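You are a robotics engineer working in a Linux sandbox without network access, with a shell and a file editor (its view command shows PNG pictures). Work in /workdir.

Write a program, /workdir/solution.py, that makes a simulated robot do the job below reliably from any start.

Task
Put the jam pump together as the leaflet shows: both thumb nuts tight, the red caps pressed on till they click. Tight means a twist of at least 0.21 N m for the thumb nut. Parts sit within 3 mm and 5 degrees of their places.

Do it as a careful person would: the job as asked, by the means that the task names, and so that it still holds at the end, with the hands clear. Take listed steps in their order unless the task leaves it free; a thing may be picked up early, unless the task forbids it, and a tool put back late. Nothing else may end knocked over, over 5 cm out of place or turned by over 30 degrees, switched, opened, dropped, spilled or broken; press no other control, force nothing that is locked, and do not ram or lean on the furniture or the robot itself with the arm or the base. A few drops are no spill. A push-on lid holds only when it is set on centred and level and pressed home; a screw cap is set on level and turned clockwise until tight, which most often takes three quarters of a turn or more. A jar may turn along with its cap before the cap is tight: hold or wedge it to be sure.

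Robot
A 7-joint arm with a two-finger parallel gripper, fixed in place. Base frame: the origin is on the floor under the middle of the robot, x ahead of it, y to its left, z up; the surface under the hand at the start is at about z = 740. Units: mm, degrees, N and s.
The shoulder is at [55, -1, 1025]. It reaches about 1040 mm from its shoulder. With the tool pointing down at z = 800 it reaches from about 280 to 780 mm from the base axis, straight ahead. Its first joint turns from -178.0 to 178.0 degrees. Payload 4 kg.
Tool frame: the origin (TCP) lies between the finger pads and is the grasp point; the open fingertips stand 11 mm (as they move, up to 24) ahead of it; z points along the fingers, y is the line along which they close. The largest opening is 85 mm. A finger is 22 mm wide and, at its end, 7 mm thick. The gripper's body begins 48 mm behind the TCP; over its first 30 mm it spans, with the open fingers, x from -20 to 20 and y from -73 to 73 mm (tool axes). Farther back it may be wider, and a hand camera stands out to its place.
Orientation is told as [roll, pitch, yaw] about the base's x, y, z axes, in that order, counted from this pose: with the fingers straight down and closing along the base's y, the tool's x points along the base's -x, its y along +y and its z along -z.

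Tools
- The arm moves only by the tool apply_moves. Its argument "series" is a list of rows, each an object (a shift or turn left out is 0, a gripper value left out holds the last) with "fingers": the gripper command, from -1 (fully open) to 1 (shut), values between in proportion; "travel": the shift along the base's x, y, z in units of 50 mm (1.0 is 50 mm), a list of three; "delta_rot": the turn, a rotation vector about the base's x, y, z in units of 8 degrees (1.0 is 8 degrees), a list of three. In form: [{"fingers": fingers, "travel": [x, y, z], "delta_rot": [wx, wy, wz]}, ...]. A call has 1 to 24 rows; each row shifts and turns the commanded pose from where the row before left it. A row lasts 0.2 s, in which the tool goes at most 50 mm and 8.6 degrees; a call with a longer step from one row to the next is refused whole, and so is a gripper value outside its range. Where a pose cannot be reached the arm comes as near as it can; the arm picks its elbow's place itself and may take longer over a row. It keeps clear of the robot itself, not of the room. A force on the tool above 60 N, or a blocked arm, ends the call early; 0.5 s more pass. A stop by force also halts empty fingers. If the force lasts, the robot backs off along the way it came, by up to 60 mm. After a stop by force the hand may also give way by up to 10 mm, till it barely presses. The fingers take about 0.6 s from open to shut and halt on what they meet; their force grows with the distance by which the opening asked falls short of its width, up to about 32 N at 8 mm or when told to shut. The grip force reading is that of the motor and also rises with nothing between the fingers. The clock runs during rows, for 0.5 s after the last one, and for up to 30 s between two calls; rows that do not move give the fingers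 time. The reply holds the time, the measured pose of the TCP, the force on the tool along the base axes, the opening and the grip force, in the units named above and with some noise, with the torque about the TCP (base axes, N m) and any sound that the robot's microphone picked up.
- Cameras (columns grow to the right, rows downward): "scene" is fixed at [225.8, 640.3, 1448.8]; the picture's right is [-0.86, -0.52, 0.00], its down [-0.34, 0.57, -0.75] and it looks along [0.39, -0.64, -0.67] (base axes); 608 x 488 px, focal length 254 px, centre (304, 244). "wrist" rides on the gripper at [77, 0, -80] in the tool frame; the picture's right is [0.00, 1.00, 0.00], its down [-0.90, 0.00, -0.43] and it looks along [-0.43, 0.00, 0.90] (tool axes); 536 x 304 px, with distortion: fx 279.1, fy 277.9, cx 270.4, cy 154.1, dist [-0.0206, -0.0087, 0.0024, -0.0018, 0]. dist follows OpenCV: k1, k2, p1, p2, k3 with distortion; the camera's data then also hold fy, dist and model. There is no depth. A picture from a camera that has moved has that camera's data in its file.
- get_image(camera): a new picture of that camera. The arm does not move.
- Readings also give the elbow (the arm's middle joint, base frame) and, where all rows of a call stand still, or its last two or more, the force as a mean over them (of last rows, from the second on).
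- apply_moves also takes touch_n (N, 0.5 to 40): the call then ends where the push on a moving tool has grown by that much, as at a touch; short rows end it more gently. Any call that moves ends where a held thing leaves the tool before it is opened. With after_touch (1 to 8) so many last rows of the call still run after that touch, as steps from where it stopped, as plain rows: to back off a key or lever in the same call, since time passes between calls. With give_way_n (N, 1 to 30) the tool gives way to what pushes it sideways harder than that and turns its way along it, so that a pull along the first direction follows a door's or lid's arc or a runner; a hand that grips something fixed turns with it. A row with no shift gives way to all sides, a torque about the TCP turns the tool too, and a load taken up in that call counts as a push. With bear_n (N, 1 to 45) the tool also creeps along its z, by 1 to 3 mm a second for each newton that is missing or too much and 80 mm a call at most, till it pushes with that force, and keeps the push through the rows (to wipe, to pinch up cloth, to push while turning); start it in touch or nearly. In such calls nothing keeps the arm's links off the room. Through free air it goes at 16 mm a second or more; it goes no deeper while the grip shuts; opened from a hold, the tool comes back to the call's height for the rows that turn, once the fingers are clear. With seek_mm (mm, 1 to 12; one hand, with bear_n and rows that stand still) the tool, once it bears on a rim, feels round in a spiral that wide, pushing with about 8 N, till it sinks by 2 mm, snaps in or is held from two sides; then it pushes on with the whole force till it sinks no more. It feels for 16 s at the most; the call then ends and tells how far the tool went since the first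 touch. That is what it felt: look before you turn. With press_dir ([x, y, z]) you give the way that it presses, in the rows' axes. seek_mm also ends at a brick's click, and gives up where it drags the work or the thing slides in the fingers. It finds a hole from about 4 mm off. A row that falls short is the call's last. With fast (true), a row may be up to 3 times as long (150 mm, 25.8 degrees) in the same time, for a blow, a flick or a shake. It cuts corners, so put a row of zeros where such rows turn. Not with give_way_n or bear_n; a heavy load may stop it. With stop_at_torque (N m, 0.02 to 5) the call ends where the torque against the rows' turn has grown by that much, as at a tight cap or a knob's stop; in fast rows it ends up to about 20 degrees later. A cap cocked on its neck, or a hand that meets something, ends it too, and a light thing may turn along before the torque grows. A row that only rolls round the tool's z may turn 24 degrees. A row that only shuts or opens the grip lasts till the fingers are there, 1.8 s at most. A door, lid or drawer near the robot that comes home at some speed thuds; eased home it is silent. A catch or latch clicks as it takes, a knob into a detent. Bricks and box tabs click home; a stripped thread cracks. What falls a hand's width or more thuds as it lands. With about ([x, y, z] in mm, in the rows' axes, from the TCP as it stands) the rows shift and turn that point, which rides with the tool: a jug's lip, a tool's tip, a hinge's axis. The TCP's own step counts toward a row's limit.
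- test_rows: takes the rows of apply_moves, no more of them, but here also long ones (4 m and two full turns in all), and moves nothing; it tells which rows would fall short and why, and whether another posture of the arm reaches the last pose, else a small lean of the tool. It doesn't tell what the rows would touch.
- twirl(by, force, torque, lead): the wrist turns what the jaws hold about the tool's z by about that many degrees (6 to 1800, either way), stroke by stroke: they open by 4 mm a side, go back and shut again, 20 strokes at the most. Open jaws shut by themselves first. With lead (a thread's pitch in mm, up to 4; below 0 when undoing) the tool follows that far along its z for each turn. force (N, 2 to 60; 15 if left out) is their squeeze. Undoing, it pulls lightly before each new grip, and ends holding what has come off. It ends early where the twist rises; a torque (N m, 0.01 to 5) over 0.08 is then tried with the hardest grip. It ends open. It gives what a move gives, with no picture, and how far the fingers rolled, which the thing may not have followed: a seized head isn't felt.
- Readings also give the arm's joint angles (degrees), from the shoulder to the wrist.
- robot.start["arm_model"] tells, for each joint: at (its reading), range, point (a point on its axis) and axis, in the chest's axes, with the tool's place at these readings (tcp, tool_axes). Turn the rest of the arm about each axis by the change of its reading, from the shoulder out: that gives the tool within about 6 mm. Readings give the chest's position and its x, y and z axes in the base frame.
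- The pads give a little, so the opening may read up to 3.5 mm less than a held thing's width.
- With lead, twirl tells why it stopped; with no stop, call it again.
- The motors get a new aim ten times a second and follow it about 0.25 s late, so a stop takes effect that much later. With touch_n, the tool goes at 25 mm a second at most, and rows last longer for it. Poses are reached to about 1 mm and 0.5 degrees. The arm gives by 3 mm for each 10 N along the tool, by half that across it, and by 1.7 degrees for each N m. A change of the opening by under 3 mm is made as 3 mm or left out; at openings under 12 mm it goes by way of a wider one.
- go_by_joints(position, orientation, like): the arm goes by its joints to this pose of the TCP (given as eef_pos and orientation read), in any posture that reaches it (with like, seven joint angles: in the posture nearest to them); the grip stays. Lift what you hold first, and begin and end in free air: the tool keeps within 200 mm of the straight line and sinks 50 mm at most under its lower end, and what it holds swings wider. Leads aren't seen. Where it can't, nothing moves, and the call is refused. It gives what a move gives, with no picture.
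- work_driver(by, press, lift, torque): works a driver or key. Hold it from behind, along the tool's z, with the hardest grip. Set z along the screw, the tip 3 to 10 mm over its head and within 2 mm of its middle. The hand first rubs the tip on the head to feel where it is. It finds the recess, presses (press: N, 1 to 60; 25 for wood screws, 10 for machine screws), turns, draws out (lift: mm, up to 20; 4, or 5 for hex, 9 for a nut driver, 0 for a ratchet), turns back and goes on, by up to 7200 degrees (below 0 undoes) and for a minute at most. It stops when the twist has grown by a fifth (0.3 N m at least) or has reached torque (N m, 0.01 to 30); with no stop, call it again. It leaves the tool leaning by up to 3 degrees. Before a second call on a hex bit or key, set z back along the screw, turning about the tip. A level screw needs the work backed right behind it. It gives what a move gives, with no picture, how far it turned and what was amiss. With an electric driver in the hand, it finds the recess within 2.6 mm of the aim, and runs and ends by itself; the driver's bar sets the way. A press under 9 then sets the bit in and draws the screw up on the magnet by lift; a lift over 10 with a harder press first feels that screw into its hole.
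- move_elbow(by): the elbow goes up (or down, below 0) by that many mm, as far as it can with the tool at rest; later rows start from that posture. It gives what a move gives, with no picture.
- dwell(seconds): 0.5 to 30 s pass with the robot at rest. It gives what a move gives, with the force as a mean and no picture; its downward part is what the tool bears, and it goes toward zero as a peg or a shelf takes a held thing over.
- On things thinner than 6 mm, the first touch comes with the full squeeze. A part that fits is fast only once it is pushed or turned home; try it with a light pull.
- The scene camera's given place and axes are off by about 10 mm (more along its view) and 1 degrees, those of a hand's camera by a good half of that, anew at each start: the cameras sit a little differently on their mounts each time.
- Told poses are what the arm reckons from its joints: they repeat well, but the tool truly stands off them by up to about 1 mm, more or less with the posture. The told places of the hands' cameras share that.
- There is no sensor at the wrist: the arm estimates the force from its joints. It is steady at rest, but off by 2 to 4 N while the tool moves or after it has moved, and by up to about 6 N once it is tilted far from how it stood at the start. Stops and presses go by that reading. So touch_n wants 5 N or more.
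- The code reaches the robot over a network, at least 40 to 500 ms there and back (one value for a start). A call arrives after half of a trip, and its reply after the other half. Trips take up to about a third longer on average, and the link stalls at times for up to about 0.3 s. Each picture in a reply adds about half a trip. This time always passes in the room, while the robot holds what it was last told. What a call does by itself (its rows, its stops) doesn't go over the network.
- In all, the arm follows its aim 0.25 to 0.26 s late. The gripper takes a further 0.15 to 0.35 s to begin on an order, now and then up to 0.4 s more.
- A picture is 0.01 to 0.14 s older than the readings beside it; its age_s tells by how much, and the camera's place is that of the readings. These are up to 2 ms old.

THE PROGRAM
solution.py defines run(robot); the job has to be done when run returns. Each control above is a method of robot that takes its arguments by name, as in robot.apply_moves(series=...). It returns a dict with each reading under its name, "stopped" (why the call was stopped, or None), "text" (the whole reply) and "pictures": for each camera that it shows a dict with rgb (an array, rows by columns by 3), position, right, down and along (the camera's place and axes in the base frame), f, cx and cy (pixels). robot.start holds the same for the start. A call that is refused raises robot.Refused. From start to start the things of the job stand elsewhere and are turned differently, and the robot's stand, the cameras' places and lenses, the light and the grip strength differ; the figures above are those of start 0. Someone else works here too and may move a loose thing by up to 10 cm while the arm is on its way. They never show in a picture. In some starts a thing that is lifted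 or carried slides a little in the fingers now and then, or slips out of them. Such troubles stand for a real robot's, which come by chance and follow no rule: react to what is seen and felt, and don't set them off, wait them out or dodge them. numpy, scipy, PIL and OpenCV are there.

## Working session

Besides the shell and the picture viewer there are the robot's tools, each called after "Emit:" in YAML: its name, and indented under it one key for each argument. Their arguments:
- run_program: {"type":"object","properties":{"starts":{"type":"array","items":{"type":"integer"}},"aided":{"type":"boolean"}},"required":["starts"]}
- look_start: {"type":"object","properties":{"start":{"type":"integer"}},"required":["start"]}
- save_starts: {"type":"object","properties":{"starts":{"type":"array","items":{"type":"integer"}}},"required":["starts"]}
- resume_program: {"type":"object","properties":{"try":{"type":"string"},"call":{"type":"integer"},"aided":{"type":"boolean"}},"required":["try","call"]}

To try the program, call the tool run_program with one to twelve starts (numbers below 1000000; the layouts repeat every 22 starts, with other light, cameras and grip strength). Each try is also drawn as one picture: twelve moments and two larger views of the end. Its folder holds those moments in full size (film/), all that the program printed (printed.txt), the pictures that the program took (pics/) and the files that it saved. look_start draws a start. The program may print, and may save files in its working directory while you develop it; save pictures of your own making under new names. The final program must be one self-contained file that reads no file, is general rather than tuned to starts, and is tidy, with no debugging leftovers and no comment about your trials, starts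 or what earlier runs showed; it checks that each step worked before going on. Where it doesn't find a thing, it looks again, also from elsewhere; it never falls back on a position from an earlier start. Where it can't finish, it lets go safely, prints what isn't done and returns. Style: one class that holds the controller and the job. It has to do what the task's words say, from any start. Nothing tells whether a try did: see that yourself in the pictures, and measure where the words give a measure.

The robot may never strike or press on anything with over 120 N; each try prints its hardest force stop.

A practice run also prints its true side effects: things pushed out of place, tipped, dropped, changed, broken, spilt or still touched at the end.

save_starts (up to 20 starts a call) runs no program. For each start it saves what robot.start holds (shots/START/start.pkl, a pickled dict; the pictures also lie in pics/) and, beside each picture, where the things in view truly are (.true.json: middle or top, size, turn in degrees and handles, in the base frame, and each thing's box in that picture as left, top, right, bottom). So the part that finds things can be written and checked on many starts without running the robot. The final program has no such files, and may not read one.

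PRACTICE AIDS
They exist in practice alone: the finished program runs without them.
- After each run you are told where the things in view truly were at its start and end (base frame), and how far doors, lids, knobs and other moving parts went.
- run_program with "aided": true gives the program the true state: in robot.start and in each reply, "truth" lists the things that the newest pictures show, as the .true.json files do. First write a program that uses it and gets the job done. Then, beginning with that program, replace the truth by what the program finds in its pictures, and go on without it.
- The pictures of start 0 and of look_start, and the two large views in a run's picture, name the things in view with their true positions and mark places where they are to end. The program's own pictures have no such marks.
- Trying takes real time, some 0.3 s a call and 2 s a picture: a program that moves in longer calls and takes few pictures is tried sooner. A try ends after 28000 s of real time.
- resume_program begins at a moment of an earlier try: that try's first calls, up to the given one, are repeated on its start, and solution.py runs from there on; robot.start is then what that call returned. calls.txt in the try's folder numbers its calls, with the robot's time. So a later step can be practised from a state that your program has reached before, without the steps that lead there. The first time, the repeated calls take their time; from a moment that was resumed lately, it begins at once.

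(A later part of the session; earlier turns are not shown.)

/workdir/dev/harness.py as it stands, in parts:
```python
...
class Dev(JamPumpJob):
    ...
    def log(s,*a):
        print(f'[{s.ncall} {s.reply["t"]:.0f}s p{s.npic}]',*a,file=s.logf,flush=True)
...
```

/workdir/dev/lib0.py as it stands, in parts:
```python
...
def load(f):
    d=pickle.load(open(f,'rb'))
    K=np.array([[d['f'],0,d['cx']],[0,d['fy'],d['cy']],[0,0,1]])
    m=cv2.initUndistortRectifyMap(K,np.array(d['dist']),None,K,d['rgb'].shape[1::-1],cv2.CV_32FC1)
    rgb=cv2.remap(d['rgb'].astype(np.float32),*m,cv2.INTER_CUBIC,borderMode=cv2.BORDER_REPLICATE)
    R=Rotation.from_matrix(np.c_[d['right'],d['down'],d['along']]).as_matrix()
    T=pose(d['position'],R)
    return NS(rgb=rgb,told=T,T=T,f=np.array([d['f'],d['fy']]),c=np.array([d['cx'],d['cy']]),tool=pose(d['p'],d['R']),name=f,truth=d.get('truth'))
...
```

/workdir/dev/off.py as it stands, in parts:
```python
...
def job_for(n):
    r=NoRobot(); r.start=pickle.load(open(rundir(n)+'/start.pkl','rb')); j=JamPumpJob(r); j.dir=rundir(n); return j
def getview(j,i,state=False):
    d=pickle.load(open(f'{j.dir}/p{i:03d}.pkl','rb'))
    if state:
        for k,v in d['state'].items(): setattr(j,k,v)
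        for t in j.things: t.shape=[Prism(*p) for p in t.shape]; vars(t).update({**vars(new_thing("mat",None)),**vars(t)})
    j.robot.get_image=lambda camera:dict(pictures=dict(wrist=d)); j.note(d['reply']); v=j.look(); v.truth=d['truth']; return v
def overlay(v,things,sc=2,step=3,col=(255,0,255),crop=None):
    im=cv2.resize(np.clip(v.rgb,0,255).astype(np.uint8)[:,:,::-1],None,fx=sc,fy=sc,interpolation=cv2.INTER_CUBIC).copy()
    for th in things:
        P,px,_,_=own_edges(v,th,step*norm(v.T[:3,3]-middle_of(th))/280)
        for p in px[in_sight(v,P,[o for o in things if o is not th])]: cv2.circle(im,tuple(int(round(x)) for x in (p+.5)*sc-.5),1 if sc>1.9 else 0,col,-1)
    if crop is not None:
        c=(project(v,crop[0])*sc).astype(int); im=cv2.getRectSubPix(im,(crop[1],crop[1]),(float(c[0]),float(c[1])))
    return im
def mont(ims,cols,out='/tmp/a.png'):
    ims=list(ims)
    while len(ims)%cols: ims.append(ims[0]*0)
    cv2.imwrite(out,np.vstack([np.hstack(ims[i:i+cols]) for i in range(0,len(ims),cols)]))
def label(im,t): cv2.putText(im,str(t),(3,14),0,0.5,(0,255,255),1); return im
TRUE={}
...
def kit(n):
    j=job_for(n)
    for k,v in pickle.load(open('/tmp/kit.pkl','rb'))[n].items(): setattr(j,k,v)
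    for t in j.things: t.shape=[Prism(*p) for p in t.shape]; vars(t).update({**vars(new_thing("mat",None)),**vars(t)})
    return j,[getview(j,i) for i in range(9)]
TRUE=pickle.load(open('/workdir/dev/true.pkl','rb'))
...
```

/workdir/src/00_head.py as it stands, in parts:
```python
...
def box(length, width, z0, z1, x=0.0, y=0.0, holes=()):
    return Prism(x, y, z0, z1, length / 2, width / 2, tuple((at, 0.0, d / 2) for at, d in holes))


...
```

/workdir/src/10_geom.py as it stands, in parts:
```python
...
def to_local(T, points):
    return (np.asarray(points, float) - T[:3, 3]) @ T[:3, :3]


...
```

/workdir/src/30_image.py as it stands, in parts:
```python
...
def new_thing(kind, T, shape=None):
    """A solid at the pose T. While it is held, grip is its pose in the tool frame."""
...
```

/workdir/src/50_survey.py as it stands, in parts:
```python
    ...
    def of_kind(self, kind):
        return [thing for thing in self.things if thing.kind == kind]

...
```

Emit:
run_program:
  starts: [5,3,0,7]
  aided: true

```text
start 5: the program ran to its end; ended at 1703 s after 686 calls; force stops 0; side effects: wj pump nut0 is still touched; picture: runs/013_start5/film.png
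truly, at the start (base frame, mm): seat plate middle [668.0, -76.0, 759.0], turned -90.0 degrees; clamp plate middle [756.0, -75.0, 759.0], turned -90.0 degrees; yoke bar middle [486.0, -448.0, 749.0], turned -133.0 degrees; check valve middle [449.0, 86.0, 754.0], turned 161.0 degrees; cylinder middle [411.0, -41.0, 775.0], turned -68.0 degrees; piston middle [681.0, 210.0, 802.0], turned -90.0 degrees; check valve middle [767.0, 87.0, 754.0], turned 123.0 degrees; cylinder middle [403.0, 266.0, 775.0], turned 94.0 degrees; piston middle [681.0, 150.0, 802.0], turned -90.0 degrees; check valve middle [753.0, 245.0, 754.0], turned 116.0 degrees; cylinder middle [481.0, -15.0, 775.0], turned 176.0 degrees; piston middle [681.0, 90.0, 802.0], turned -90.0 degrees; rod cap middle [628.0, -459.0, 748.0], turned 63.0 degrees; rod cap middle [740.0, -275.0, 748.0], turned 111.0 degrees; rod cap middle [473.0, -92.0, 748.0], turned -65.0 degrees; thumb nut middle [417.0, -191.0, 750.0], turned -10.0 degrees
truly, at the end (base frame, mm): seat plate middle [575.0, -101.0, 791.0], turned -90.0 degrees; clamp plate middle [575.0, -100.0, 868.0], turned -90.0 degrees; yoke bar middle [486.0, -448.0, 749.0], turned -133.0 degrees; cylinder middle [575.0, -101.0, 821.0], turned -69.0 degrees; piston middle [575.0, -150.0, 855.0], turned -118.0 degrees; cylinder middle [575.0, -151.0, 821.0], turned 5.0 degrees; piston middle [576.0, -100.0, 854.0], turned -120.0 degrees; cylinder middle [575.0, -50.0, 821.0], turned 178.0 degrees; piston middle [575.0, -50.0, 854.0], turned -105.0 degrees; rod cap middle [628.0, -459.0, 748.0], turned 63.0 degrees; rod cap middle [740.0, -275.0, 748.0], turned 111.0 degrees; rod cap middle [473.0, -92.0, 748.0], turned -65.0 degrees; thumb nut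 middle [576.0, -199.0, 894.0], turned -78.0 degrees; thumb nut middle [575.0, -2.0, 874.0], turned 50.0 degrees; parts board middle [594.0, -331.0, 743.0], turned -95.0 degrees; plate rest middle [712.0, -76.0, 747.0], turned -90.0 degrees
thumb nut: the part slipped out of the fingers
thumb nut: the part does not go in
thumb nut: the part does not go in
thumb nut: the part does not go in
thumb nut: the part does not go in
thumb nut: the nut does not get tight
WATCHDOG
real 2501 cpu 111 pics 167 {'go_by_joints': 13, 'apply_moves': 1032, 'get_image': 169, 'twirl': 1139} 09:30:21

start 3: the program ran to its end; ended at 1751 s after 926 calls; force stops 0; side effects: wj pump nut0 is still touched; picture: runs/013_start3/film.png
truly, at the start (base frame, mm): seat plate middle [438.0, -515.0, 759.0], turned -134.0 degrees; clamp plate middle [502.0, -575.0, 759.0], turned -134.0 degrees; yoke bar middle [-8.0, -611.0, 746.0], turned 127.0 degrees; check valve middle [622.0, -152.0, 754.0], turned 124.0 degrees; cylinder middle [678.0, -415.0, 775.0], turned -75.0 degrees; piston middle [665.0, -298.0, 802.0], turned -135.0 degrees; check valve middle [278.0, -451.0, 751.0], turned 114.0 degrees; cylinder middle [382.0, -302.0, 758.0], turned -126.0 degrees; piston middle [623.0, -340.0, 802.0], turned -135.0 degrees; check valve middle [702.0, -266.0, 754.0], turned 126.0 degrees; cylinder middle [540.0, -289.0, 781.0], turned 62.0 degrees; piston middle [580.0, -383.0, 802.0], turned -135.0 degrees; rod cap middle [420.0, -253.0, 748.0], turned -150.0 degrees; rod cap middle [326.0, -773.0, 748.0], turned -91.0 degrees; rod cap middle [86.0, -371.0, 748.0], turned 42.0 degrees; thumb nut middle [162.0, -614.0, 756.0], turned 135.0 degrees
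truly, at the end (base frame, mm): seat plate middle [372.0, -442.0, 791.0], turned -135.0 degrees; clamp plate middle [371.0, -442.0, 868.0], turned -135.0 degrees; yoke bar middle [-8.0, -611.0, 746.0], turned 127.0 degrees; cylinder middle [336.0, -478.0, 821.0], turned -60.0 degrees; piston middle [337.0, -478.0, 854.0], turned -165.0 degrees; cylinder middle [409.0, -407.0, 821.0], turned 149.0 degrees; piston middle [371.0, -442.0, 854.0], turned -165.0 degrees; cylinder middle [371.0, -441.0, 821.0], turned 33.0 degrees; piston middle [407.0, -407.0, 855.0], turned -151.0 degrees; rod cap middle [420.0, -253.0, 748.0], turned -150.0 degrees; rod cap middle [326.0, -773.0, 748.0], turned -91.0 degrees; thumb nut middle [119.0, -484.0, 775.0], turned 130.0 degrees; thumb nut middle [440.0, -373.0, 874.0], turned -52.0 degrees; parts board middle [249.0, -655.0, 743.0], turned -127.0 degrees; plate rest middle [468.0, -549.0, 747.0], turned -134.0 degrees
thumb nut: the nut does not get tight
thumb nut: the part slipped out of the fingers
thumb nut: the part does not go in
thumb nut: the part does not go in
thumb nut: the part does not go in
thumb nut: the part does not go in
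thumb nut: the part does not go in
thumb nut: the part does not go in
thumb nut: the part does not go in
WATCHDOG
real 2502 cpu 128 pics 204 {'go_by_joints': 12, 'apply_moves': 1667, 'get_image': 257, 'twirl': 405} 09:30:22

start 0: the program ran to its end; ended at 535 s after 255 calls; force stops 0; side effects: none; picture: runs/013_start0/film.png
truly, at the start (base frame, mm): seat plate middle [484.0, -472.0, 759.0], turned -138.0 degrees; clamp plate middle [543.0, -538.0, 759.0], turned -138.0 degrees; yoke bar middle [403.0, -712.0, 746.0], turned 35.0 degrees; cylinder middle [752.0, -351.0, 775.0], turned -7.0 degrees; piston middle [701.0, -262.0, 802.0], turned -135.0 degrees; check valve middle [671.0, -407.0, 754.0], turned -43.0 degrees; cylinder middle [541.0, -102.0, 775.0], turned 49.0 degrees; piston middle [659.0, -305.0, 802.0], turned -135.0 degrees; check valve middle [484.0, -51.0, 754.0], turned 106.0 degrees; cylinder middle [505.0, -270.0, 775.0], turned -74.0 degrees; piston middle [616.0, -347.0, 802.0], turned -135.0 degrees; rod cap middle [381.0, -264.0, 748.0], turned -4.0 degrees; rod cap middle [343.0, -360.0, 748.0], turned -65.0 degrees; rod cap middle [299.0, -479.0, 754.0], turned 64.0 degrees; thumb nut middle [59.0, -482.0, 750.0], turned -23.0 degrees; thumb nut middle [324.0, -295.0, 750.0], turned 100.0 degrees
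truly, at the end (base frame, mm): seat plate middle [407.0, -406.0, 791.0], turned -135.0 degrees; clamp plate middle [543.0, -538.0, 759.0], turned -138.0 degrees; yoke bar middle [403.0, -712.0, 746.0], turned 35.0 degrees; cylinder middle [407.0, -406.0, 821.0], turned -66.0 degrees; piston middle [701.0, -262.0, 802.0], turned -135.0 degrees; cylinder middle [442.0, -370.0, 821.0], turned 17.0 degrees; piston middle [659.0, -305.0, 802.0], turned -135.0 degrees; cylinder middle [505.0, -270.0, 775.0], turned -74.0 degrees; piston middle [616.0, -347.0, 802.0], turned -135.0 degrees; thumb nut middle [59.0, -482.0, 750.0], turned -23.0 degrees; thumb nut middle [324.0, -295.0, 750.0], turned 100.0 degrees; orange plug middle [723.0, -74.0, 747.0], turned 134.0 degrees; blue plug middle [725.0, -19.0, 747.0], turned -44.0 degrees; green plug middle [782.0, -132.0, 747.0], turned -44.0 degrees; yellow plug middle [817.0, -40.0, 747.0], turned -44.0 degrees; black plug middle [858.0, -109.0, 747.0], turned 134.0 degrees
cylinder: the part is no longer where it was
Stopped: no cylinder can be found. Not done: cylinder, piston, piston, piston, clamp plate, thumb nut, thumb nut, yoke bar, rod cap, rod cap, rod cap.
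real 749 cpu 128 pics 99 {'go_by_joints': 4, 'apply_moves': 468, 'get_image': 109} 09:30:21

start 7: the program ran to its end; ended at 1711 s after 1065 calls; force stops 0; side effects: wj pump nut0 is still touched; picture: runs/013_start7/film.png
truly, at the start (base frame, mm): seat plate middle [560.0, -396.0, 759.0], turned -131.0 degrees; clamp plate middle [626.0, -454.0, 759.0], turned -131.0 degrees; yoke bar middle [163.0, -378.0, 746.0], turned -125.0 degrees; check valve middle [401.0, -306.0, 754.0], turned 83.0 degrees; cylinder middle [723.0, -34.0, 775.0], turned -5.0 degrees; piston middle [771.0, -192.0, 802.0], turned -135.0 degrees; check valve middle [810.0, -267.0, 754.0], turned 14.0 degrees; cylinder middle [549.0, -32.0, 775.0], turned 0.0 degrees; piston middle [729.0, -234.0, 802.0], turned -135.0 degrees; check valve middle [702.0, -196.0, 760.0], turned -32.0 degrees; cylinder middle [454.0, -176.0, 775.0], turned -143.0 degrees; piston middle [687.0, -277.0, 802.0], turned -135.0 degrees; rod cap middle [408.0, -621.0, 754.0], turned -11.0 degrees; rod cap middle [388.0, -371.0, 754.0], turned 14.0 degrees; rod cap middle [471.0, -644.0, 748.0], turned -99.0 degrees; thumb nut middle [155.0, -565.0, 750.0], turned -33.0 degrees
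truly, at the end (base frame, mm): seat plate middle [478.0, -337.0, 791.0], turned -135.0 degrees; clamp plate middle [478.0, -336.0, 866.0], turned -135.0 degrees; yoke bar middle [163.0, -378.0, 746.0], turned -125.0 degrees; cylinder middle [443.0, -371.0, 821.0], turned -35.0 degrees; cylinder middle [477.0, -337.0, 821.0], turned -25.0 degrees; cylinder middle [514.0, -301.0, 821.0], turned -157.0 degrees; piston middle [513.0, -301.0, 854.0], turned -152.0 degrees; rod cap middle [408.0, -621.0, 754.0], turned -11.0 degrees; rod cap middle [81.0, -491.0, 748.0], turned -28.0 degrees; rod cap middle [471.0, -644.0, 748.0], turned -99.0 degrees; thumb nut middle [407.0, -407.0, 894.0], turned 29.0 degrees; thumb nut middle [547.0, -267.0, 874.0], turned -2.0 degrees; parts board middle [352.0, -537.0, 743.0], turned -122.0 degrees; plate rest middle [593.0, -425.0, 747.0], turned -131.0 degrees; leaflet middle [724.0, -583.0, 873.0], turned -135.0 degrees; peg board middle [682.0, -188.0, 752.0], turned -135.0 degrees
piston: the part is no longer where it was
thumb nut: the nut does not get tight
thumb nut: the part does not go in
thumb nut: the part slipped out of the fingers
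thumb nut: the part does not go in
thumb nut: the part does not go in
thumb nut: the part slipped out of the fingers
thumb nut: the part has shifted too far in the fingers
thumb nut: the part does not go in
thumb nut: the part does not go in
thumb nut: the part does not go in
thumb nut: the part does not go in
WATCHDOG
real 2501 cpu 145 pics 233 {'go_by_joints': 9, 'apply_moves': 1601, 'get_image': 225, 'twirl': 483} 09:30:20
```

```bash
cd /workdir; cat > dev/ev.sh <<'E'
#!/bin/bash
# ev.sh run [pattern]
grep -v '\]   \. \|\]   T \|  search' /workdir/runs/$1/log.txt | grep -E "${2:-.}" | sed 's/  */ /g; s/\[ /[/g' | cut -c1-${3:-150}
E
chmod +x dev/ev.sh; dev/ev.sh 013_start5 | grep -v ATTEMPT | head -90
```

```text
[22 44s p9] SURVEY table 739.2637125421735 mount [-0.4 1.83 -5.18]
[22 44s p9] PLAN thumb nut 1s cost 1.5 grip [2.34 0. 28.85] pitch -10 drop 0 span 29 q [-32. 44. -0. 99. -16. 38. -75.]
[22 44s p9] PLAN rod cap 1s cost 1.0 grip [-0. 0. 29.43] pitch 0 drop 0 span 18 q [-13. 39. -0. 111. -0. 30. -47.]
[26 69s p11] INSPECT True seat pl [667.35 -75.73 758.26] ax0.0 h90.5 q0.93L ERR [-0.65 0.27 -0.74] tilt 0 yaw -90.0
[26 69s p11] PLAN seat plate 0s cost 4.2 grip [-0.87 0. 22.5 ] pitch 10 drop 3 span 52 q [-2. 56. -0. 69. 12. 55. -95.]
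[28 79s p12] SEEN 0.49 ERR [-0.65 0.27 -0.74] tilt 0 yaw -90.0 [-2.5, 53.2, -2.7, 67.0, 14.0, 60.6, -95.8]
[33 85s p13] GRIP 0 d [0.15 0.22 0.03] rot [-0. 0. -0.] q [0.36] ERR [-0.47 0.11 -0.73] tilt 0 yaw -90.0
[36 89s p14] GRIP 3 d [0.06 -0. -0.18] rot [0. 0.06 0. ] q [0.32] ERR [-0.96 -0.27 -0.36] tilt 0 yaw -90.0
[43 102s p16] CHECK seat pl [574.04 -99.37 790.26] ax0.0 h-90.0 q0.82L [-0.28 -0.64 0. ] ERR [-0.96 0.63 -0.74] tilt 0 yaw -90.0
[47 112s p18] INSPECT True check v [448.78 86.32 753.11] ax0.0 h-0.0 q0.46L ERR [-0.22 0.32 -0.89] tilt 0 yaw 161.0
[47 112s p18] PLAN check valve 2s cost 4.3 grip [-0. 0. 42.85] pitch 0 drop 10.5 span 23 q [13. 36. 0. 115. 0. 29. -28.]
[49 119s p19] SEEN 0.22 ERR [-0.22 0.32 -0.89] tilt 0 yaw 161.0 [-7.5, 34.2, -28.1, 112.9, 24.7, 38.8, -51.1]
[54 124s p20] GRIP 0 d [-0.34 0.14 0. ] rot [0. 0. -0.] q [0.05] ERR [-0.42 -0.26 -0.89] tilt 0 yaw 161.0
[57 130s p21] GRIP 3 d [0.03 0.04 0.33] rot [0. 0.05 0. ] q [0.02] ERR [-0.67 0.74 -0.72] tilt 0 yaw 128.0
[67 141s p23] CHECK check v [574.02 -50.04 783.11] ax0.0 h-89.9 q0.42L [0.39 -0.57 0. ] ERR [-0.98 -0.04 -0.89] tilt 0 yaw 128.0
[73 157s p25] INSPECT True check v [766.45 87.69 753.11] ax0.0 h-0.0 q0.44L ERR [-0.55 0.69 -0.89] tilt 0 yaw 123.0
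[73 157s p25] PLAN check valve 2s cost 4.7 grip [-0. 0. 42.85] pitch 0 drop 10.5 span 23 q [7. 73. 0. 27. -0. 80. 83.]
[75 163s p26] SEEN 0.24 ERR [-0.55 0.69 -0.89] tilt 0 yaw 123.0 [1.1, 74.7, -39.8, 22.7, 38.3, 87.7, 74.8]
[80 169s p27] GRIP 0 d [-0.09 0.12 0. ] rot [0. 0. -0.] q [0.1] ERR [-0.46 0.61 -0.89] tilt 0 yaw 123.0
[83 175s p28] GRIP 3 d [0.02 0.13 0.06] rot [0. 0.08 0. ] q [0.05] ERR [-0.24 0.44 0.06] tilt 0 yaw 108.0
[93 187s p30] CHECK check v [574.05 -99.24 783.11] ax0.0 h-89.9 q0.48L [-0.41 -0.62 0. ] ERR [-0.95 0.76 -0.89] tilt 0 yaw 107.0
[97 194s p32] INSPECT True check v [752.01 244.63 753.11] ax0.0 h0.0 q0.41L ERR [-0.99 -0.37 -0.89] tilt 0 yaw 116.0
[97 194s p32] PLAN check valve 3s cost 6.7 grip [-6.79 0. 42.51] pitch 10 drop 10.5 span 23 q [23. 70. 0. 35. 9. 69. -55.]
[99 202s p33] SEEN 0.25 ERR [-0.99 -0.37 -0.89] tilt 0 yaw 116.0 [21.7, 67.3, -5.3, 34.1, 13.2, 73.1, -57.0]
[103 207s p34] GRIP 0 d [0.06 0.14 0.01] rot [-0. -0. 0.] q [0.12] ERR [-0.89 -0.34 -0.89] tilt 0 yaw 116.0
[106 213s p35] GRIP 3 d [-0.11 -0.03 0.11] rot [0. -0.1 -0. ] q [0.06] ERR [-0.32 0.22 -0.81] tilt 1 yaw 86.0
[114 222s p37] CHECK check v [574.54 -150.17 783.11] ax0.0 h-89.9 q0.42L [0.52 -0.22 0. ] ERR [-0.46 -0.17 -0.89] tilt 0 yaw 88.0
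[118 232s p39] INSPECT True cylinde [480.61 -15.09 772.87] ax0.4 h-0.0 q0.51f ERR [-0.39 -0.09 -2.13] tilt 0 yaw 176.0
[118 232s p39] PLAN cylinder 1s cost 0.4 grip [-0. 0. 74.96] pitch 0 drop 1 span 36 q [-2. 34. -0. 110. 1. 37. -74.]
[120 239s p40] SEEN 0.42 ERR [-0.39 -0.09 -2.13] tilt 0 yaw 176.0 [-2.8, 29.2, -1.2, 107.6, 1.5, 43.2, -74.4]
[125 244s p41] GRIP 0 d [-1.01 0.17 -0.01] rot [-0. -0.48 0. ] q [0.29] ERR [-0.85 0.52 -2.13] tilt 0 yaw 176.0
[128 249s p42] GRIP 3 d [-0.33 0.05 -0.18] rot [-0. -0.38 -0. ] q [0.37] ERR [-1.09 0.19 -2.05] tilt 0 yaw 176.0
[136 259s p44] CHECK cylinde [574.02 -49.99 819.63] ax0.6 h-89.9 q0.37L [0.05 -0.39 -0.63] ERR [-0.98 0.01 -1.37] tilt 0 yaw 178.0
[140 267s p46] INSPECT True cylinde [410.75 -40.92 772.86] ax0.3 h-0.0 q0.50f ERR [-0.25 0.08 -2.14] tilt 0 yaw -68.0
[140 267s p46] PLAN cylinder 0s cost 0.1 grip [-0. 0. 74.96] pitch 0 drop 1 span 36 q [-6. 28. -0. 122. 0. 30. -84.]
[142 271s p47] SEEN 0.4 ERR [-0.25 0.08 -2.14] tilt 0 yaw -68.0 [-4.1, 22.8, 3.3, 119.8, -1.7, 37.7, -81.4]
[146 276s p48] GRIP 0 d [-0.81 0.2 -0.01] rot [-0. -0.39 0. ] q [0.33] ERR [-0.62 0.66 -2.14] tilt 0 yaw -68.0
[149 281s p49] GRIP 3 d [-0.25 0.04 -0.12] rot [0. -0.28 0. ] q [0.33] ERR [-0.31 0.41 -2.02] tilt 1 yaw -68.0
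[159 293s p51] CHECK cylinde [574.06 -100.05 820.26] ax0.0 h-89.9 q0.24L [0.4 -0.62 0. ] ERR [-0.94 0.95 -0.74] tilt 0 yaw -69.0
[163 302s p53] INSPECT True cylinde [402.37 265.31 773.04] ax0.4 h-0.0 q0.53f ERR [-0.63 -0.69 -1.96] tilt 0 yaw 94.0
[163 302s p53] PLAN cylinder 0s cost 0.3 grip [-0. 0. 52.96] pitch 0 drop 1 span 36 q [38. 37. 0. 108. 0. 35. -8.]
[165 307s p54] SEEN 0.41 ERR [-0.63 -0.69 -1.96] tilt 0 yaw 94.0 [35.9, 33.2, -2.8, 106.0, 2.8, 41.2, -10.5]
[169 312s p55] GRIP 0 d [-0.27 0.4 0. ] rot [-0. -0.14 -0. ] q [0.26] ERR [-0.54 -0.17 -1.96] tilt 0 yaw 94.0
[172 319s p56] GRIP 3 d [-0.07 0.02 -0.02] rot [-0. -0.05 0. ] q [0.22] ERR [-0.77 0.87 -2.64] tilt 0 yaw 4.0
[182 331s p58] CHECK cylinde [574.55 -150.23 820.26] ax0.0 h-89.9 q0.31L [0.59 -0.21 0. ] ERR [-0.45 0.77 -0.74] tilt 0 yaw 5.0
[186 340s p60] INSPECT True piston [680.45 90.57 801.76] ax0.0 h-90.0 q0.23L ERR [-0.55 0.57 -0.24] tilt 0 yaw -90.0
[186 340s p60] PLAN piston 0s cost 0.2 grip [-0. 0. 97.3] pitch 0 drop 1 span 12 q [8. 53. 0. 60. 0. 67. -8.]
[188 346s p61] SEEN 0.09 ERR [-0.55 0.57 -0.24] tilt 0 yaw -90.0 [12.0, 51.2, 9.0, 57.1, -7.2, 72.1, -4.4]
[192 351s p62] GRIP 0 d [-0.14 0.08 -0. ] rot [-0. 0. 0.] q [0.14] ERR [-0.64 0.24 -0.24] tilt 0 yaw -90.0
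[195 356s p63] GRIP 3 d [-0.32 -0.03 0.08] rot [-0. -0.23 0. ] q [0.08] ERR [-0.11 -0.12 -0.71] tilt 0 yaw -105.0
[204 367s p65] CHECK piston [575.17 -49.56 853.76] ax0.0 h-89.9 q0.18L [-0.09 0.58 0. ] ERR [0.17 0.44 -0.24] tilt 0 yaw -105.0
[208 374s p67] INSPECT True piston [680.57 150.15 801.76] ax0.0 h-90.0 q0.19L ERR [-0.43 0.15 -0.24] tilt 0 yaw -90.0
[208 374s p67] PLAN piston 0s cost 0.2 grip [-0. 0. 97.3] pitch 0 drop 1 span 12 q [14. 55. 0. 56. 0. 69. 76.]
[210 381s p68] SEEN 0.12 ERR [-0.43 0.15 -0.24] tilt 0 yaw -90.0 [10.7, 53.7, -7.7, 52.0, 6.8, 75.0, 72.7]
[214 386s p69] GRIP 0 d [0.44 0. -0. ] rot [0. -0. -0.] q [0.11] ERR [-0.33 0.56 -1.24] tilt 0 yaw -90.0
[217 391s p70] GRIP 3 d [-0.19 0.06 0.07] rot [-0. -0.14 0. ] q [0.06] ERR [0.09 -0.02 -0.7 ] tilt 1 yaw -120.0
[225 403s p72] CHECK piston [575.44 -100.14 853.76] ax0.0 h-89.9 q0.07L [0.49 0.77 0. ] ERR [-0.56 -0.14 -0.24] tilt 0 yaw -120.0
[229 411s p74] INSPECT True piston [680.57 210.23 801.76] ax0.0 h0.0 q0.24L ERR [-0.43 0.23 -0.24] tilt 0 yaw -90.0
[229 411s p74] PLAN piston 0s cost 0.3 grip [-0. 0. 97.3] pitch 0 drop 1 span 12 q [19. 58. 0. 50. -0. 72. -34.]
[231 418s p75] SEEN 0.1 ERR [-0.43 0.23 -0.24] tilt 0 yaw -90.0 [23.4, 55.9, 14.1, 47.1, -12.2, 78.2, -27.8]
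[236 424s p76] GRIP 0 d [-0.28 0.1 0. ] rot [-0. -0. -0.] q [0.13] ERR [-0.74 0.01 -1.24] tilt 0 yaw -90.0
[239 430s p77] GRIP 3 d [-0.31 -0.04 0.17] rot [-0. -0.21 -0. ] q [0.08] ERR [0.32 0.08 -0.6 ] tilt 0 yaw -120.0
[248 442s p79] CHECK piston [574.76 -151.11 853.76] ax0.0 h-89.9 q0.19L [1.46 -0. 0. ] ERR [-0.24 -0.11 -0.24] tilt 0 yaw -120.0
[252 449s p81] INSPECT True clamp p [755.74 -75.46 758.26] ax0.0 h90.3 q0.53L ERR [-0.26 -0.46 -0.74] tilt 0 yaw -90.0
[252 449s p81] PLAN clamp plate 0s cost 0.7 grip [-0. 0. 18.24] pitch 0 drop 1 span 48 q [-6. 70. -0. 35. -0. 74. -83.]
[254 457s p82] SEEN 0.23 ERR [-0.26 -0.46 -0.74] tilt 0 yaw -90.0 [-0.1, 69.0, 25.2, 32.8, -23.6, 81.0, -76.4]
[258 462s p83] GRIP 0 d [-0.32 -0.03 -0. ] rot [-0. -0. -0.] q [0.18] ERR [-0.38 -0.15 -0.74] tilt 0 yaw -90.0
[261 468s p84] GRIP 3 d [0.01 -0.03 -0.15] rot [0. -0.25 0. ] q [0.15] ERR [0.25 -0.28 -0.28] tilt 0 yaw -90.0
[263 472s p84] LEFT 1.9 of 58.0
[269 480s p86] CHECK clamp p [574.29 -99.65 860.26] ax0.0 h-90.0 q0.46L [-0. -0.38 0. ] ERR [-0.71 0.35 -0.74] tilt 0 yaw -90.0
[273 488s p88] INSPECT True thumb n [499.47 -203.49 749.26] ax0.0 h-0.0 q0.54L ERR [-0.53 0.51 -0.74] tilt 0 yaw -19.0
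[273 488s p88] PLAN thumb nut 0s cost 0.8 grip [-0. 0. 29.06] pitch 0 drop 8 span 29 q [-25. 44. -0. 98. 0. 37. -5.]
[275 494s p89] SEEN 0.37 ERR [-0.53 0.51 -0.74] tilt 0 yaw -19.0 [-22.4, 39.9, 3.9, 96.9, -3.7, 43.3, -2.0]
[279 499s p90] GRIP 0 d [-0.59 0.16 -0. ] rot [-0. -0. 0.] q [0.22] ERR [-1.09 0.66 -0.74] tilt 0 yaw -19.0
[280 501s p90] TROUBLE the part slipped out of the fingers
[290 515s p95] INSPECT True thumb n [499.46 -203.58 749.26] ax0.0 h0.0 q0.50L ERR [-0.54 0.42 -0.74] tilt 0 yaw -17.0
[290 515s p95] PLAN thumb nut 0s cost 0.9 grip [-0. 0. 29.06] pitch 0 drop 8 span 29 q [-25. 44. -0. 98. -0. 37. -5.]
[292 521s p96] SEEN 0.37 ERR [-0.54 0.42 -0.74] tilt 0 yaw -17.0 [-8.2, 41.5, 26.5, 97.9, -24.0, 46.2, 15.6]
[298 528s p97] GRIP 0 d [-0.44 0.12 -0. ] rot [-0. -0. 0.] q [0.23] ERR [-1.13 0.22 -0.74] tilt 1 yaw -17.0
[301 533s p98] GRIP 3 d [-0. 0.04 0.56] rot [-0. 0.08 0. ] q [0.19] ERR [-0.83 0.21 -1.7 ] tilt 1 yaw 13.0
[321 820s p100] CHECK thumb n [574.61 -1.91 873.11] ax3.8 h-89.9 q0.37L [0.9 -0.09 -2.14] ERR [-0.39 0.09 -0.89] tilt 0 yaw 46.0
[325 828s p102] INSPECT True thumb n [416.28 -190.97 749.26] ax0.0 h0.0 q0.46L ERR [-0.72 0.03 -0.74] tilt 0 yaw -10.0
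[325 828s p102] PLAN thumb nut 0s cost 0.5 grip [-0. 0. 29.06] pitch 0 drop 8 span 29 q [-28. 38. -0. 115. 0. 27. -92.]
[327 831s p103] SEEN 0.24 ERR [-0.72 0.03 -0.74] tilt 0 yaw -10.0 [-10.6, 34.3, 25.5, 113.9, -24.4, 36.9, -67.9]
[331 836s p104] GRIP 0 d [-0.76 0.11 0.01] rot [0. 0. 0.] q [0.21] ERR [-0.65 0.86 -0.74] tilt 0 yaw -11.0
[334 841s p105] GRIP 3 d [-0.11 0.05 0.69] rot [-0. 2.22 -0. ] q [0.25] ERR [0.16 1.01 -1.63] tilt 1 yaw -11.0
[337 844s p105] LEFT 8.3 of 10.0
[340 846s p106] GRIP 3 d [-0.04 -0. 0.07] rot [-0. 2.44 0. ] q [0.35] ERR [0.85 1.17 -1.93] tilt 1 yaw -13.0
[345 851s p106] LEFT 8.4 of 10.0
[348 853s p107] GRIP 3 d [0.04 0.05 -0.02] rot [0. 0.41 0. ] q [0.27] ERR [0.7 1.5 -2.2] tilt 0 yaw -14.0
```

```bash
cd /workdir; for n in 5 3 0 7; do dev/ev.sh 013_start$n SURVEY; grep "'touch_n': 5}" runs/013_start$n/log.txt | head -1 | cut -c1-160; done; for n in 5 3; do grep "twirl" runs/013_start$n/log.txt | head -7 | sed "s/{'by'[^}]*}//" | cut -c1-300; done; grep -v '\]   \. ' runs/013_start0/log.txt | grep -i "cylin\|TROUB\|SEEN" | sed 's/  */ /g; s/\[ /[/g; s/cylinde//g'| cut -c1-230 | head -50
```

```text
[22 44s p9] SURVEY table 739.2637125421735 mount [-0.4 1.83 -5.18]
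[21 43s p9]   . apply 8 {'touch_n': 5} [573.8, -125.1, 809.3] [-0.1, -0.2, 140.0] F [-0.5  0.1  2.2] T [0.13, -0.12, 0.08] gap 0.0 32.7 q3 -21.1 q7 -41.3 {'stop
[22 50s p9] SURVEY table 739.8637238834041 mount [0.01 -1.63 -0.09]
[21 48s p9]   . apply 8 {'touch_n': 5} [353.2, -459.9, 809.9] [-0.2, -0.1, 100.0] F [-0.1 -0.2 -0.8] T [0.03, -0.14, 0.01] gap 0.0 23.4 q3 -17.2 q7 -34.2 {'stop
[30 86s p13] SURVEY table 739.8637041993853 mount [4.57 -1.26 -11.29]
[21 41s p9]   . apply 8 {'touch_n': 5} [388.7, -423.7, 809.9] [0.0, 0.0, 99.7] F [-1.   0.3  0.1] T [0.09, -0.09, 0.01] gap 0.0 25.8 q3 -24.5 q7 -45.5 {'stopped
[22 42s p9] SURVEY table 739.6637099090368 mount [-4.58 2.13 -12.13]
[21 41s p9]   . apply 8 {'touch_n': 5} [459.6, -352.9, 809.7] [0.1, 0.1, 109.9] F [-1.  -0.3  1.6] T [0.07, -0.14, 0.14] gap 0.0 22.6 q3 -16.0 q7 -40.4 {'stoppe
[313 609s p98]   . twirl 0  [575.0, -1.8, 903.5] [-0.2, 0.0, -20.3] F [-1.96  0.59 -0.31] T [0.04, -0.3, 0.11] gap 44.9 0.1 q3 53.6 q7 -170.9 {'fingers rolled': 900.0, 'strokes': 6}
[314 681s p98]   . twirl 0  [574.7, -2.0, 901.4] [0.7, -0.4, -20.0] F [-0.46  1.02 -0.29] T [-0.03, -0.17, 0.03] gap 44.4 0.0 q3 50.8 q7 -171.2 {'fingers rolled': 900.0, 'strokes': 6}
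[315 740s p98]   . twirl 0  [574.9, -1.3, 899.8] [-0.3, -0.7, -20.0] F [-1.88  0.95  0.63] T [-0.05, -0.37, 0.02] gap 44.4 0.1 q3 51.0 q7 -172.0 {'fingers rolled': 720.0, 'strokes': 5}
[316 802s p98]   . twirl 0  [574.7, -1.6, 899.4] [-0.4, -0.1, 85.7] F [ 0.01 -0.21 -0.52] T [0.15, -0.04, 0.03] gap 44.4 0.1 q3 23.9 q7 -80.8 {'fingers rolled': 298.0, 'strokes': 7}
[317 814s p98]   . twirl 0  [574.8, -1.2, 899.6] [-0.5, -0.1, 76.4] F [-0.3  -0.26  0.27] T [0.17, -0.11, -0.08] gap 44.0 0.1 q3 26.4 q7 -88.9 {'fingers rolled': 8.0, 'strokes': 2}
[661 1250s p162]   . twirl 0  [574.4, -200.0, 910.8] [-0.4, -0.2, -30.2] F [ 0.81 -0.57 -1.51] T [0.15, 0.02, 0.09] gap 44.0 0.1 q3 48.7 q7 -164.4 {'fingers rolled': 1000.0, 'strokes': 6}
[662 1322s p162]   . twirl 0  [575.2, -200.4, 910.3] [-0.7, 0.2, -30.7] F [-0.91  0.43 -0.92] T [0.12, -0.03, 0.09] gap 44.0 0.1 q3 50.3 q7 -164.4 {'fingers rolled': 900.0, 'strokes': 6}
[301 683s p91]   . twirl 0  [440.2, -373.0, 903.0] [0.2, -0.3, -60.4] F [-0.24  2.14 -1.43] T [-0.28, -0.04, -0.24] gap 44.5 0.3 q3 55.8 q7 -165.7 {'fingers rolled': 940.0, 'strokes': 6}
[302 755s p91]   . twirl 0  [440.5, -372.7, 901.0] [-0.5, -0.2, -60.3] F [-0.48  1.66 -2.13] T [-0.27, 0.09, -0.23] gap 44.5 0.2 q3 57.8 q7 -165.3 {'fingers rolled': 900.0, 'strokes': 6}
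[303 844s p91]   . twirl 0  [440.2, -373.3, 898.6] [0.4, 0.6, 43.4] F [ 0.34  1.79 -2.25] T [-0.17, 0.11, -0.17] gap 44.1 0.0 q3 33.2 q7 -74.7 {'fingers rolled': 809.0, 'strokes': 8}
[304 873s p91]   . twirl 0  [440.5, -373.6, 898.9] [0.3, 0.3, 79.8] F [-0.97 -0.31 -0.66] T [0.04, -0.15, -0.01] gap 44.8 0.1 q3 23.9 q7 -43.2 {'fingers rolled': 140.0, 'strokes': 4}
[491 1154s p128]   . twirl 0  [440.1, -373.0, 904.4] [-0.1, 0.0, 169.6] F [-0.26  1.6  -0.94] T [-0.27, -0.03, 0.02] gap 44.5 0.1 q3 4.7 q7 36.9 {'fingers rolled': 58.0, 'strokes': 2}
[492 1174s p128]   . twirl 0  [440.0, -373.2, 908.0] [-0.7, 0.1, 142.1] F [ 0.53  1.43 -1.56] T [-0.22, 0.12, -0.14] gap 44.5 0.0 q3 11.4 q7 13.5 {'fingers rolled': 18.0, 'strokes': 2}
[22 42s p9] search  [541.23 -101.37 774.86] ax0.0 h-0.0 q0.64L |  [752.02 -350.28 774.86] ax0.0 h0.0 q0.36L |  [883.69 -241.04 803.79] ax90.0 h119.5 q0.09L |  [868.23 -263.1 757.71] ax90.0 h119.9 q0.03L
[26 77s p11] search  [863.36 -246.58 767.36] ax79.1 h-45.2 q-0.01f
[26 77s p11] INSPECT False  [883.69 -241.04 803.79] ax90.0 h119.5 q-0.01L ERR [131.69 109.96 28.79] tilt 0 yaw -7.0
[30 86s p13] search  [866.04 -241.14 767.22] ax80.0 h-44.8 q0.05f
[30 86s p13] INSPECT False  [868.23 -263.1 757.71] ax90.0 h119.9 q0.05L ERR [116.23 87.9 -17.29] tilt 0 yaw -7.0
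[30 86s p13] T  [541.23 -101.37 774.86] ax0.0 h-0.0 q0.64L
[30 86s p13] T  [752.02 -350.28 774.86] ax0.0 h0.0 q0.36L
[36 111s p16] SEEN 0.42 ERR [-0.23 0.14 -0.14] tilt 0 yaw -138.0 [-40.8, 57.1, 3.8, 57.9, 7.6, 66.4, -98.1]
[58 153s p23] SEEN 0.24 ERR [0.4 0.75 -0.29] tilt 0 yaw 106.0 [-15.1, 34.0, -11.7, 107.2, 10.3, 40.1, -92.9]
[83 202s p30] SEEN 0.19 ERR [0.33 0.81 -0.29] tilt 0 yaw -43.0 [-43.8, 68.7, -25.3, 35.0, 16.8, 72.1, 46.2]
[105 242s p37] SEEN 0.27 ERR [0.32 0.51 -0.29] tilt 0 yaw 62.0 [-25.2, 63.8, -18.3, 43.9, 14.8, 64.5, 12.9]
[122 266s p41] ATTEMPT r
[126 275s p43] search  [541.44 -101.15 773.91] ax0.8 h-0.0 q0.43f
[126 275s p43] INSPECT True  [541.44 -101.15 773.91] ax0.8 h-0.0 q0.43f ERR [0.44 0.85 -1.09] tilt 0 yaw 49.0
[126 275s p43] PLAN r 0s cost 0.4 grip [-0. 0. 52.96] pitch 0 drop 1 span 36 q [-11. 42. -0. 96. 1. 42. -80.]
[128 283s p44] SEEN 0.16 ERR [0.44 0.85 -1.09] tilt 0 yaw 49.0 [-6.3, 38.4, 8.0, 94.5, -5.7, 47.5, -73.4]
[142 304s p48] CHECK  [442.62 -369.67 819.19] ax1.3 h-134.9 q0.25L [-2.03 -0.79 -1.66] ERR [0.62 0.33 -1.81] tilt 0 yaw 17.0
[142 304s p48] ATTEMPT r
[146 313s p50] search  [751.57 -350.74 774.86] ax0.0 h0.0 q0.51L
[146 313s p50] INSPECT True  [751.57 -350.74 774.86] ax0.0 h0.0 q0.51L ERR [-0.43 0.26 -0.14] tilt 0 yaw -7.0
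[146 313s p50] PLAN r 0s cost 1.9 grip [-23.13 0. 60.76] pitch 20 drop 1 span 36 q [-22. 67. -0. 39. 14. 58. -44.]
[148 318s p51] SEEN 0.01 ERR [-0.43 0.26 -0.14] tilt 0 yaw -7.0 [-17.1, 63.2, 14.1, 41.8, -0.3, 59.5, -37.9]
[148 318s p51] TROUBLE the part is no longer where it was
[148 318s p51] ATTEMPT r
[152 324s p53] search  [751.54 -351.28 773.78] ax0.2 h-0.0 q0.51f
[152 324s p53] INSPECT True  [751.54 -351.28 773.78] ax0.2 h-0.0 q0.51f ERR [-0.46 -0.28 -1.22] tilt 0 yaw -7.0
[152 324s p53] PLAN r 0s cost 2.3 grip [-18.13 0. 60.76] pitch 20 drop 1 span 36 q [-24. 64. -0. 47. 9. 50. -26.]
[154 330s p54] SEEN 0.13 ERR [-0.46 -0.28 -1.22] tilt 0 yaw -7.0 [-20.1, 59.5, 9.3, 50.4, -0.9, 51.4, -20.7]
[172 355s p58] CHECK  [407.17 -405.38 819.19] ax0.5 h-134.9 q0.32L [-1.47 -0.08 -1.68] ERR [0.17 0.62 -1.81] tilt 0 yaw -66.0
[172 355s p58] ATTEMPT r
[178 362s p61] search  [674.03 -241.59 874.32] ax90.0 h129.7 q0.25L |  [692.23 -48.97 761.44] ax81.6 h130.6 q0.23f |  [751.21 -102.29 756.3 ] ax95.0 h-40.4 q0.18f |  [502.09 -272.13 780.86] ax0.0 h0.0 q-0.07L
[182 375s p63] search  [671.49 -231.57 782.32] ax90.0 h149.9 q-0.08L
[182 375s p63] INSPECT False  [674.03 -241.59 874.32] ax90.0 h129.7 q-0.08L ERR [169.03 28.41 99.32] tilt 50 yaw -74.0
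[186 385s p65] search  [714.01 -48.39 763.71] ax90.0 h41.3 q-0.09L
[186 385s p65] INSPECT False  [692.23 -48.97 761.44] ax81.6 h130.6 q-0.09f ERR [187.23 221.03 -13.56] tilt 50 yaw -74.0
[190 392s p67] search  [755.84 -95.78 766.08] ax74.2 h-45.0 q-0.03f
[190 392s p67] INSPECT False  [751.21 -102.29 756.3 ] ax95.0 h-40.4 q-0.03f ERR [246.21 167.71 -18.7 ] tilt 50 yaw -74.0
[200 410s p72] search  [355.39 -701.47 783.1 ] ax95.8 h-42.6 q0.30f |  [338.89 -720.19 765.83] ax95.8 h-48.5 q0.27f |  [768.6 -95.24 757.71] ax90.0 h131.9 q0.06L |  [697.76 -267.44 801.86] ax0.0 h-0.0 q-0.01L
[204 423s p74] search  [350.5 -704.27 769.71] ax90.0 h138.8 q-0.13L
[204 423s p74] INSPECT False  [355.39 -701.47 783.1 ] ax95.8 h-42.6 q-0.13f ERR [-51.61 -295.47 -37.9 ] tilt 0 yaw -66.0
[208 430s p76] search  [357.96 -711.31 778.29] ax78.2 h135.1 q-0.12f |  [321.76 -724.81 763.72] ax90.0 h102.5 q-0.13L
[208 430s p76] INSPECT False  [338.89 -720.19 765.83] ax95.8 h-48.5 q-0.12f ERR [-68.11 -314.19 -55.17] tilt 0 yaw -66.0
[212 442s p78] search  [748.98 -93.5 757.71] ax90.0 h131.5 q-0.04L |  [774.89 -86.63 773.8 ] ax58.8 h75.0 q-0.16f
[212 442s p78] INSPECT False  [768.6 -95.24 757.71] ax90.0 h131.9 q-0.04L ERR [263.6 174.76 -17.29] tilt 50 yaw -74.0
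[242 481s p93] search  [894.48 -239.63 796.61] ax86.8 h132.3 q0.30f |  [432.24 -751.18 763.71] ax90.0 h123.0 q0.12L |  [764.31 -112.55 757.12] ax84.8 h149.4 q0.01f |  [793.04 -97.29 774.86] ax0.0 h-0.0 q-0.07L
[246 506s p95] search  [878.1 -250.16 757.71] ax90.0 h136.2 q0.05L
[246 506s p95] INSPECT False  [894.48 -239.63 796.61] ax86.8 h132.3 q0.05f ERR [389.48 30.37 21.61] tilt 50 yaw -74.0
[250 518s p97] search  [429.39 -753.83 755.98] ax96.6 h-58.0 q0.09f
[250 518s p97] INSPECT False  [432.24 -751.18 763.71] ax90.0 h123.0 q0.09L ERR [25.24 -345.18 -57.29] tilt 0 yaw -66.0
[254 530s p99] search  [755.57 -93.34 763.71] ax90.0 h139.1 q-0.05L
```

View /workdir/runs/013_start5/film.png

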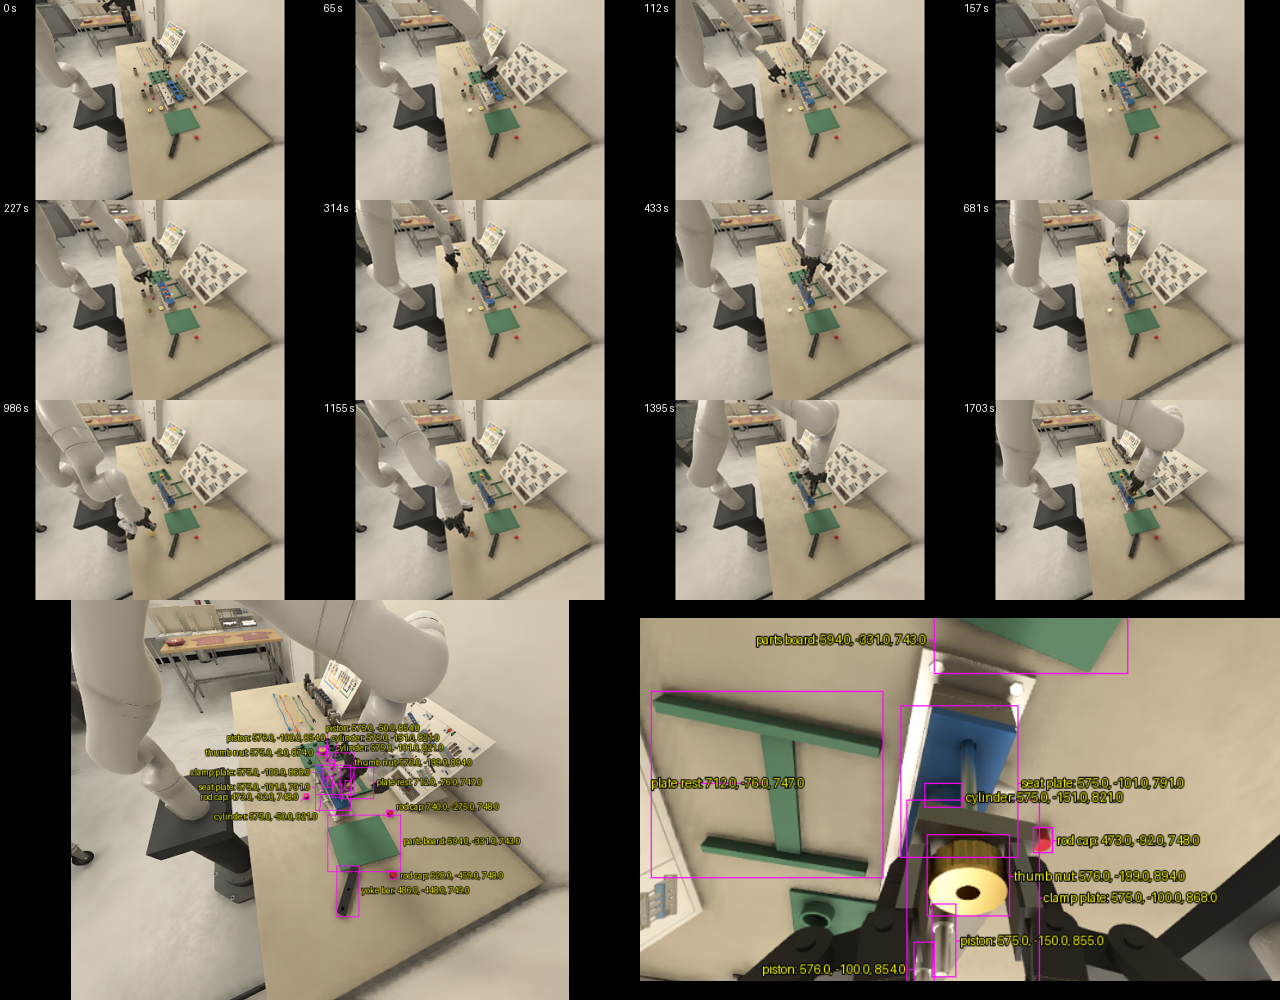

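```bash
cd /workdir; grep '\] N' runs/012*/log.txt | cut -c1-150 | head -16; python3 - <<'E'
exec(open('/workdir/dev/off.py').read())
U={}
for n in range(22):
    j=job_for(n); S=pickle.load(open('/tmp/kit.pkl','rb'))[n]['station']
    for t in TRUE[n]: U.setdefault(t[0],[]).append(to_local(S,t[1])[:2])
for k,v in U.items(): print(k,np.min(v,0).round(),np.max(v,0).round(),end='; ')
E
```

```text
[27 37s p5] N [([575.0, -198.0, 883.0], 80.0, 0)]
[29 41s p6] N [([575.0, -198.0, 883.0], -37.0, 0)]
[35 56s p7] N True [([575.0, -198.0, 882.0], 44.0, 0)]
[41 69s p8] N True [([575.0, -198.0, 881.0], 124.0, 0)]
[47 82s p9] N False [([575.0, -198.0, 881.0], -17.0, 0)]
[51 109s p10] N 0.21 None None [([575.0, -198.0, 879.0], -19.0, 0)]
[53 141s p11] N 0.3 None None [([575.0, -198.0, 878.0], -19.0, 0)]
[55 173s p12] N 0.3 None None [([575.0, -198.0, 877.0], -20.0, 0)]
[57 211s p13] N 0.4 the twist at the wrist rose to the torque asked for None [([575.0, -198.0, 876.0], 80.0, 0)]
[59 223s p14] N 0.5 the twist at the wrist rose to the torque asked for None [([575.0, -198.0, 876.0], 80.0, 0)]
[61 260s p15] N 0.65 None None [([575.0, -198.0, 876.0], 80.0, 0)]
[63 303s p16] N 0.8 it turns too hard, or the strokes slip, at about 0.67 N m None [([575.0, -198.0, 876.0], 80.0, 0)]
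[65 339s p17] N 1.0 None None [([575.0, -198.0, 876.0], 80.0, 0)]
check valve [-397. -308.] [ 84. 171.]; clamp plate [-24.  81.] [35. 96.]; cylinder [-414. -323.] [ 35. 148.]; piston [-336.  -75.] [-180.   19.]; rod cap [-168. -352.] [399. 136.]; seat plate [-24.  -6.] [30. 15.]; thumb nut [ -59. -349.] [394. 128.]; yoke bar [ 205. -292.] [428. 127.]; parts board [248. -72.] [264. -58.]; peg board [-270. -140.] [-239.  -48.]; orange plug [-460. -111.] [-458. -110.]; plate rest [-18.  38.] [ 4. 50.]; green plug [-459.  -29.] [-458.  -27.]; 
```

```bash
cd /workdir; cat > /tmp/v.py <<'E'
exec(open('/workdir/dev/off.py').read())
ims=[]
j=job_for('013_start0')
def fences(j): return [new_thing("fence", j.station, [box(400, 300, 0, 300, -680, 260),box(400, 90, 0, 55, -670, 95),box(400,380,0,1,-640,-50)]),new_thing('fence',j.of_kind('leaflet')[0].T,[box(421,298,-150,-2,y=149)])]
for i in (9,58,59,60,67,72,93,95,83):
    v=getview(j,i,True); ims.append(label(overlay(v,fences(j),1),i))
mont(ims,3)
E
python3 /tmp/v.py
```

```text
(no output)
```

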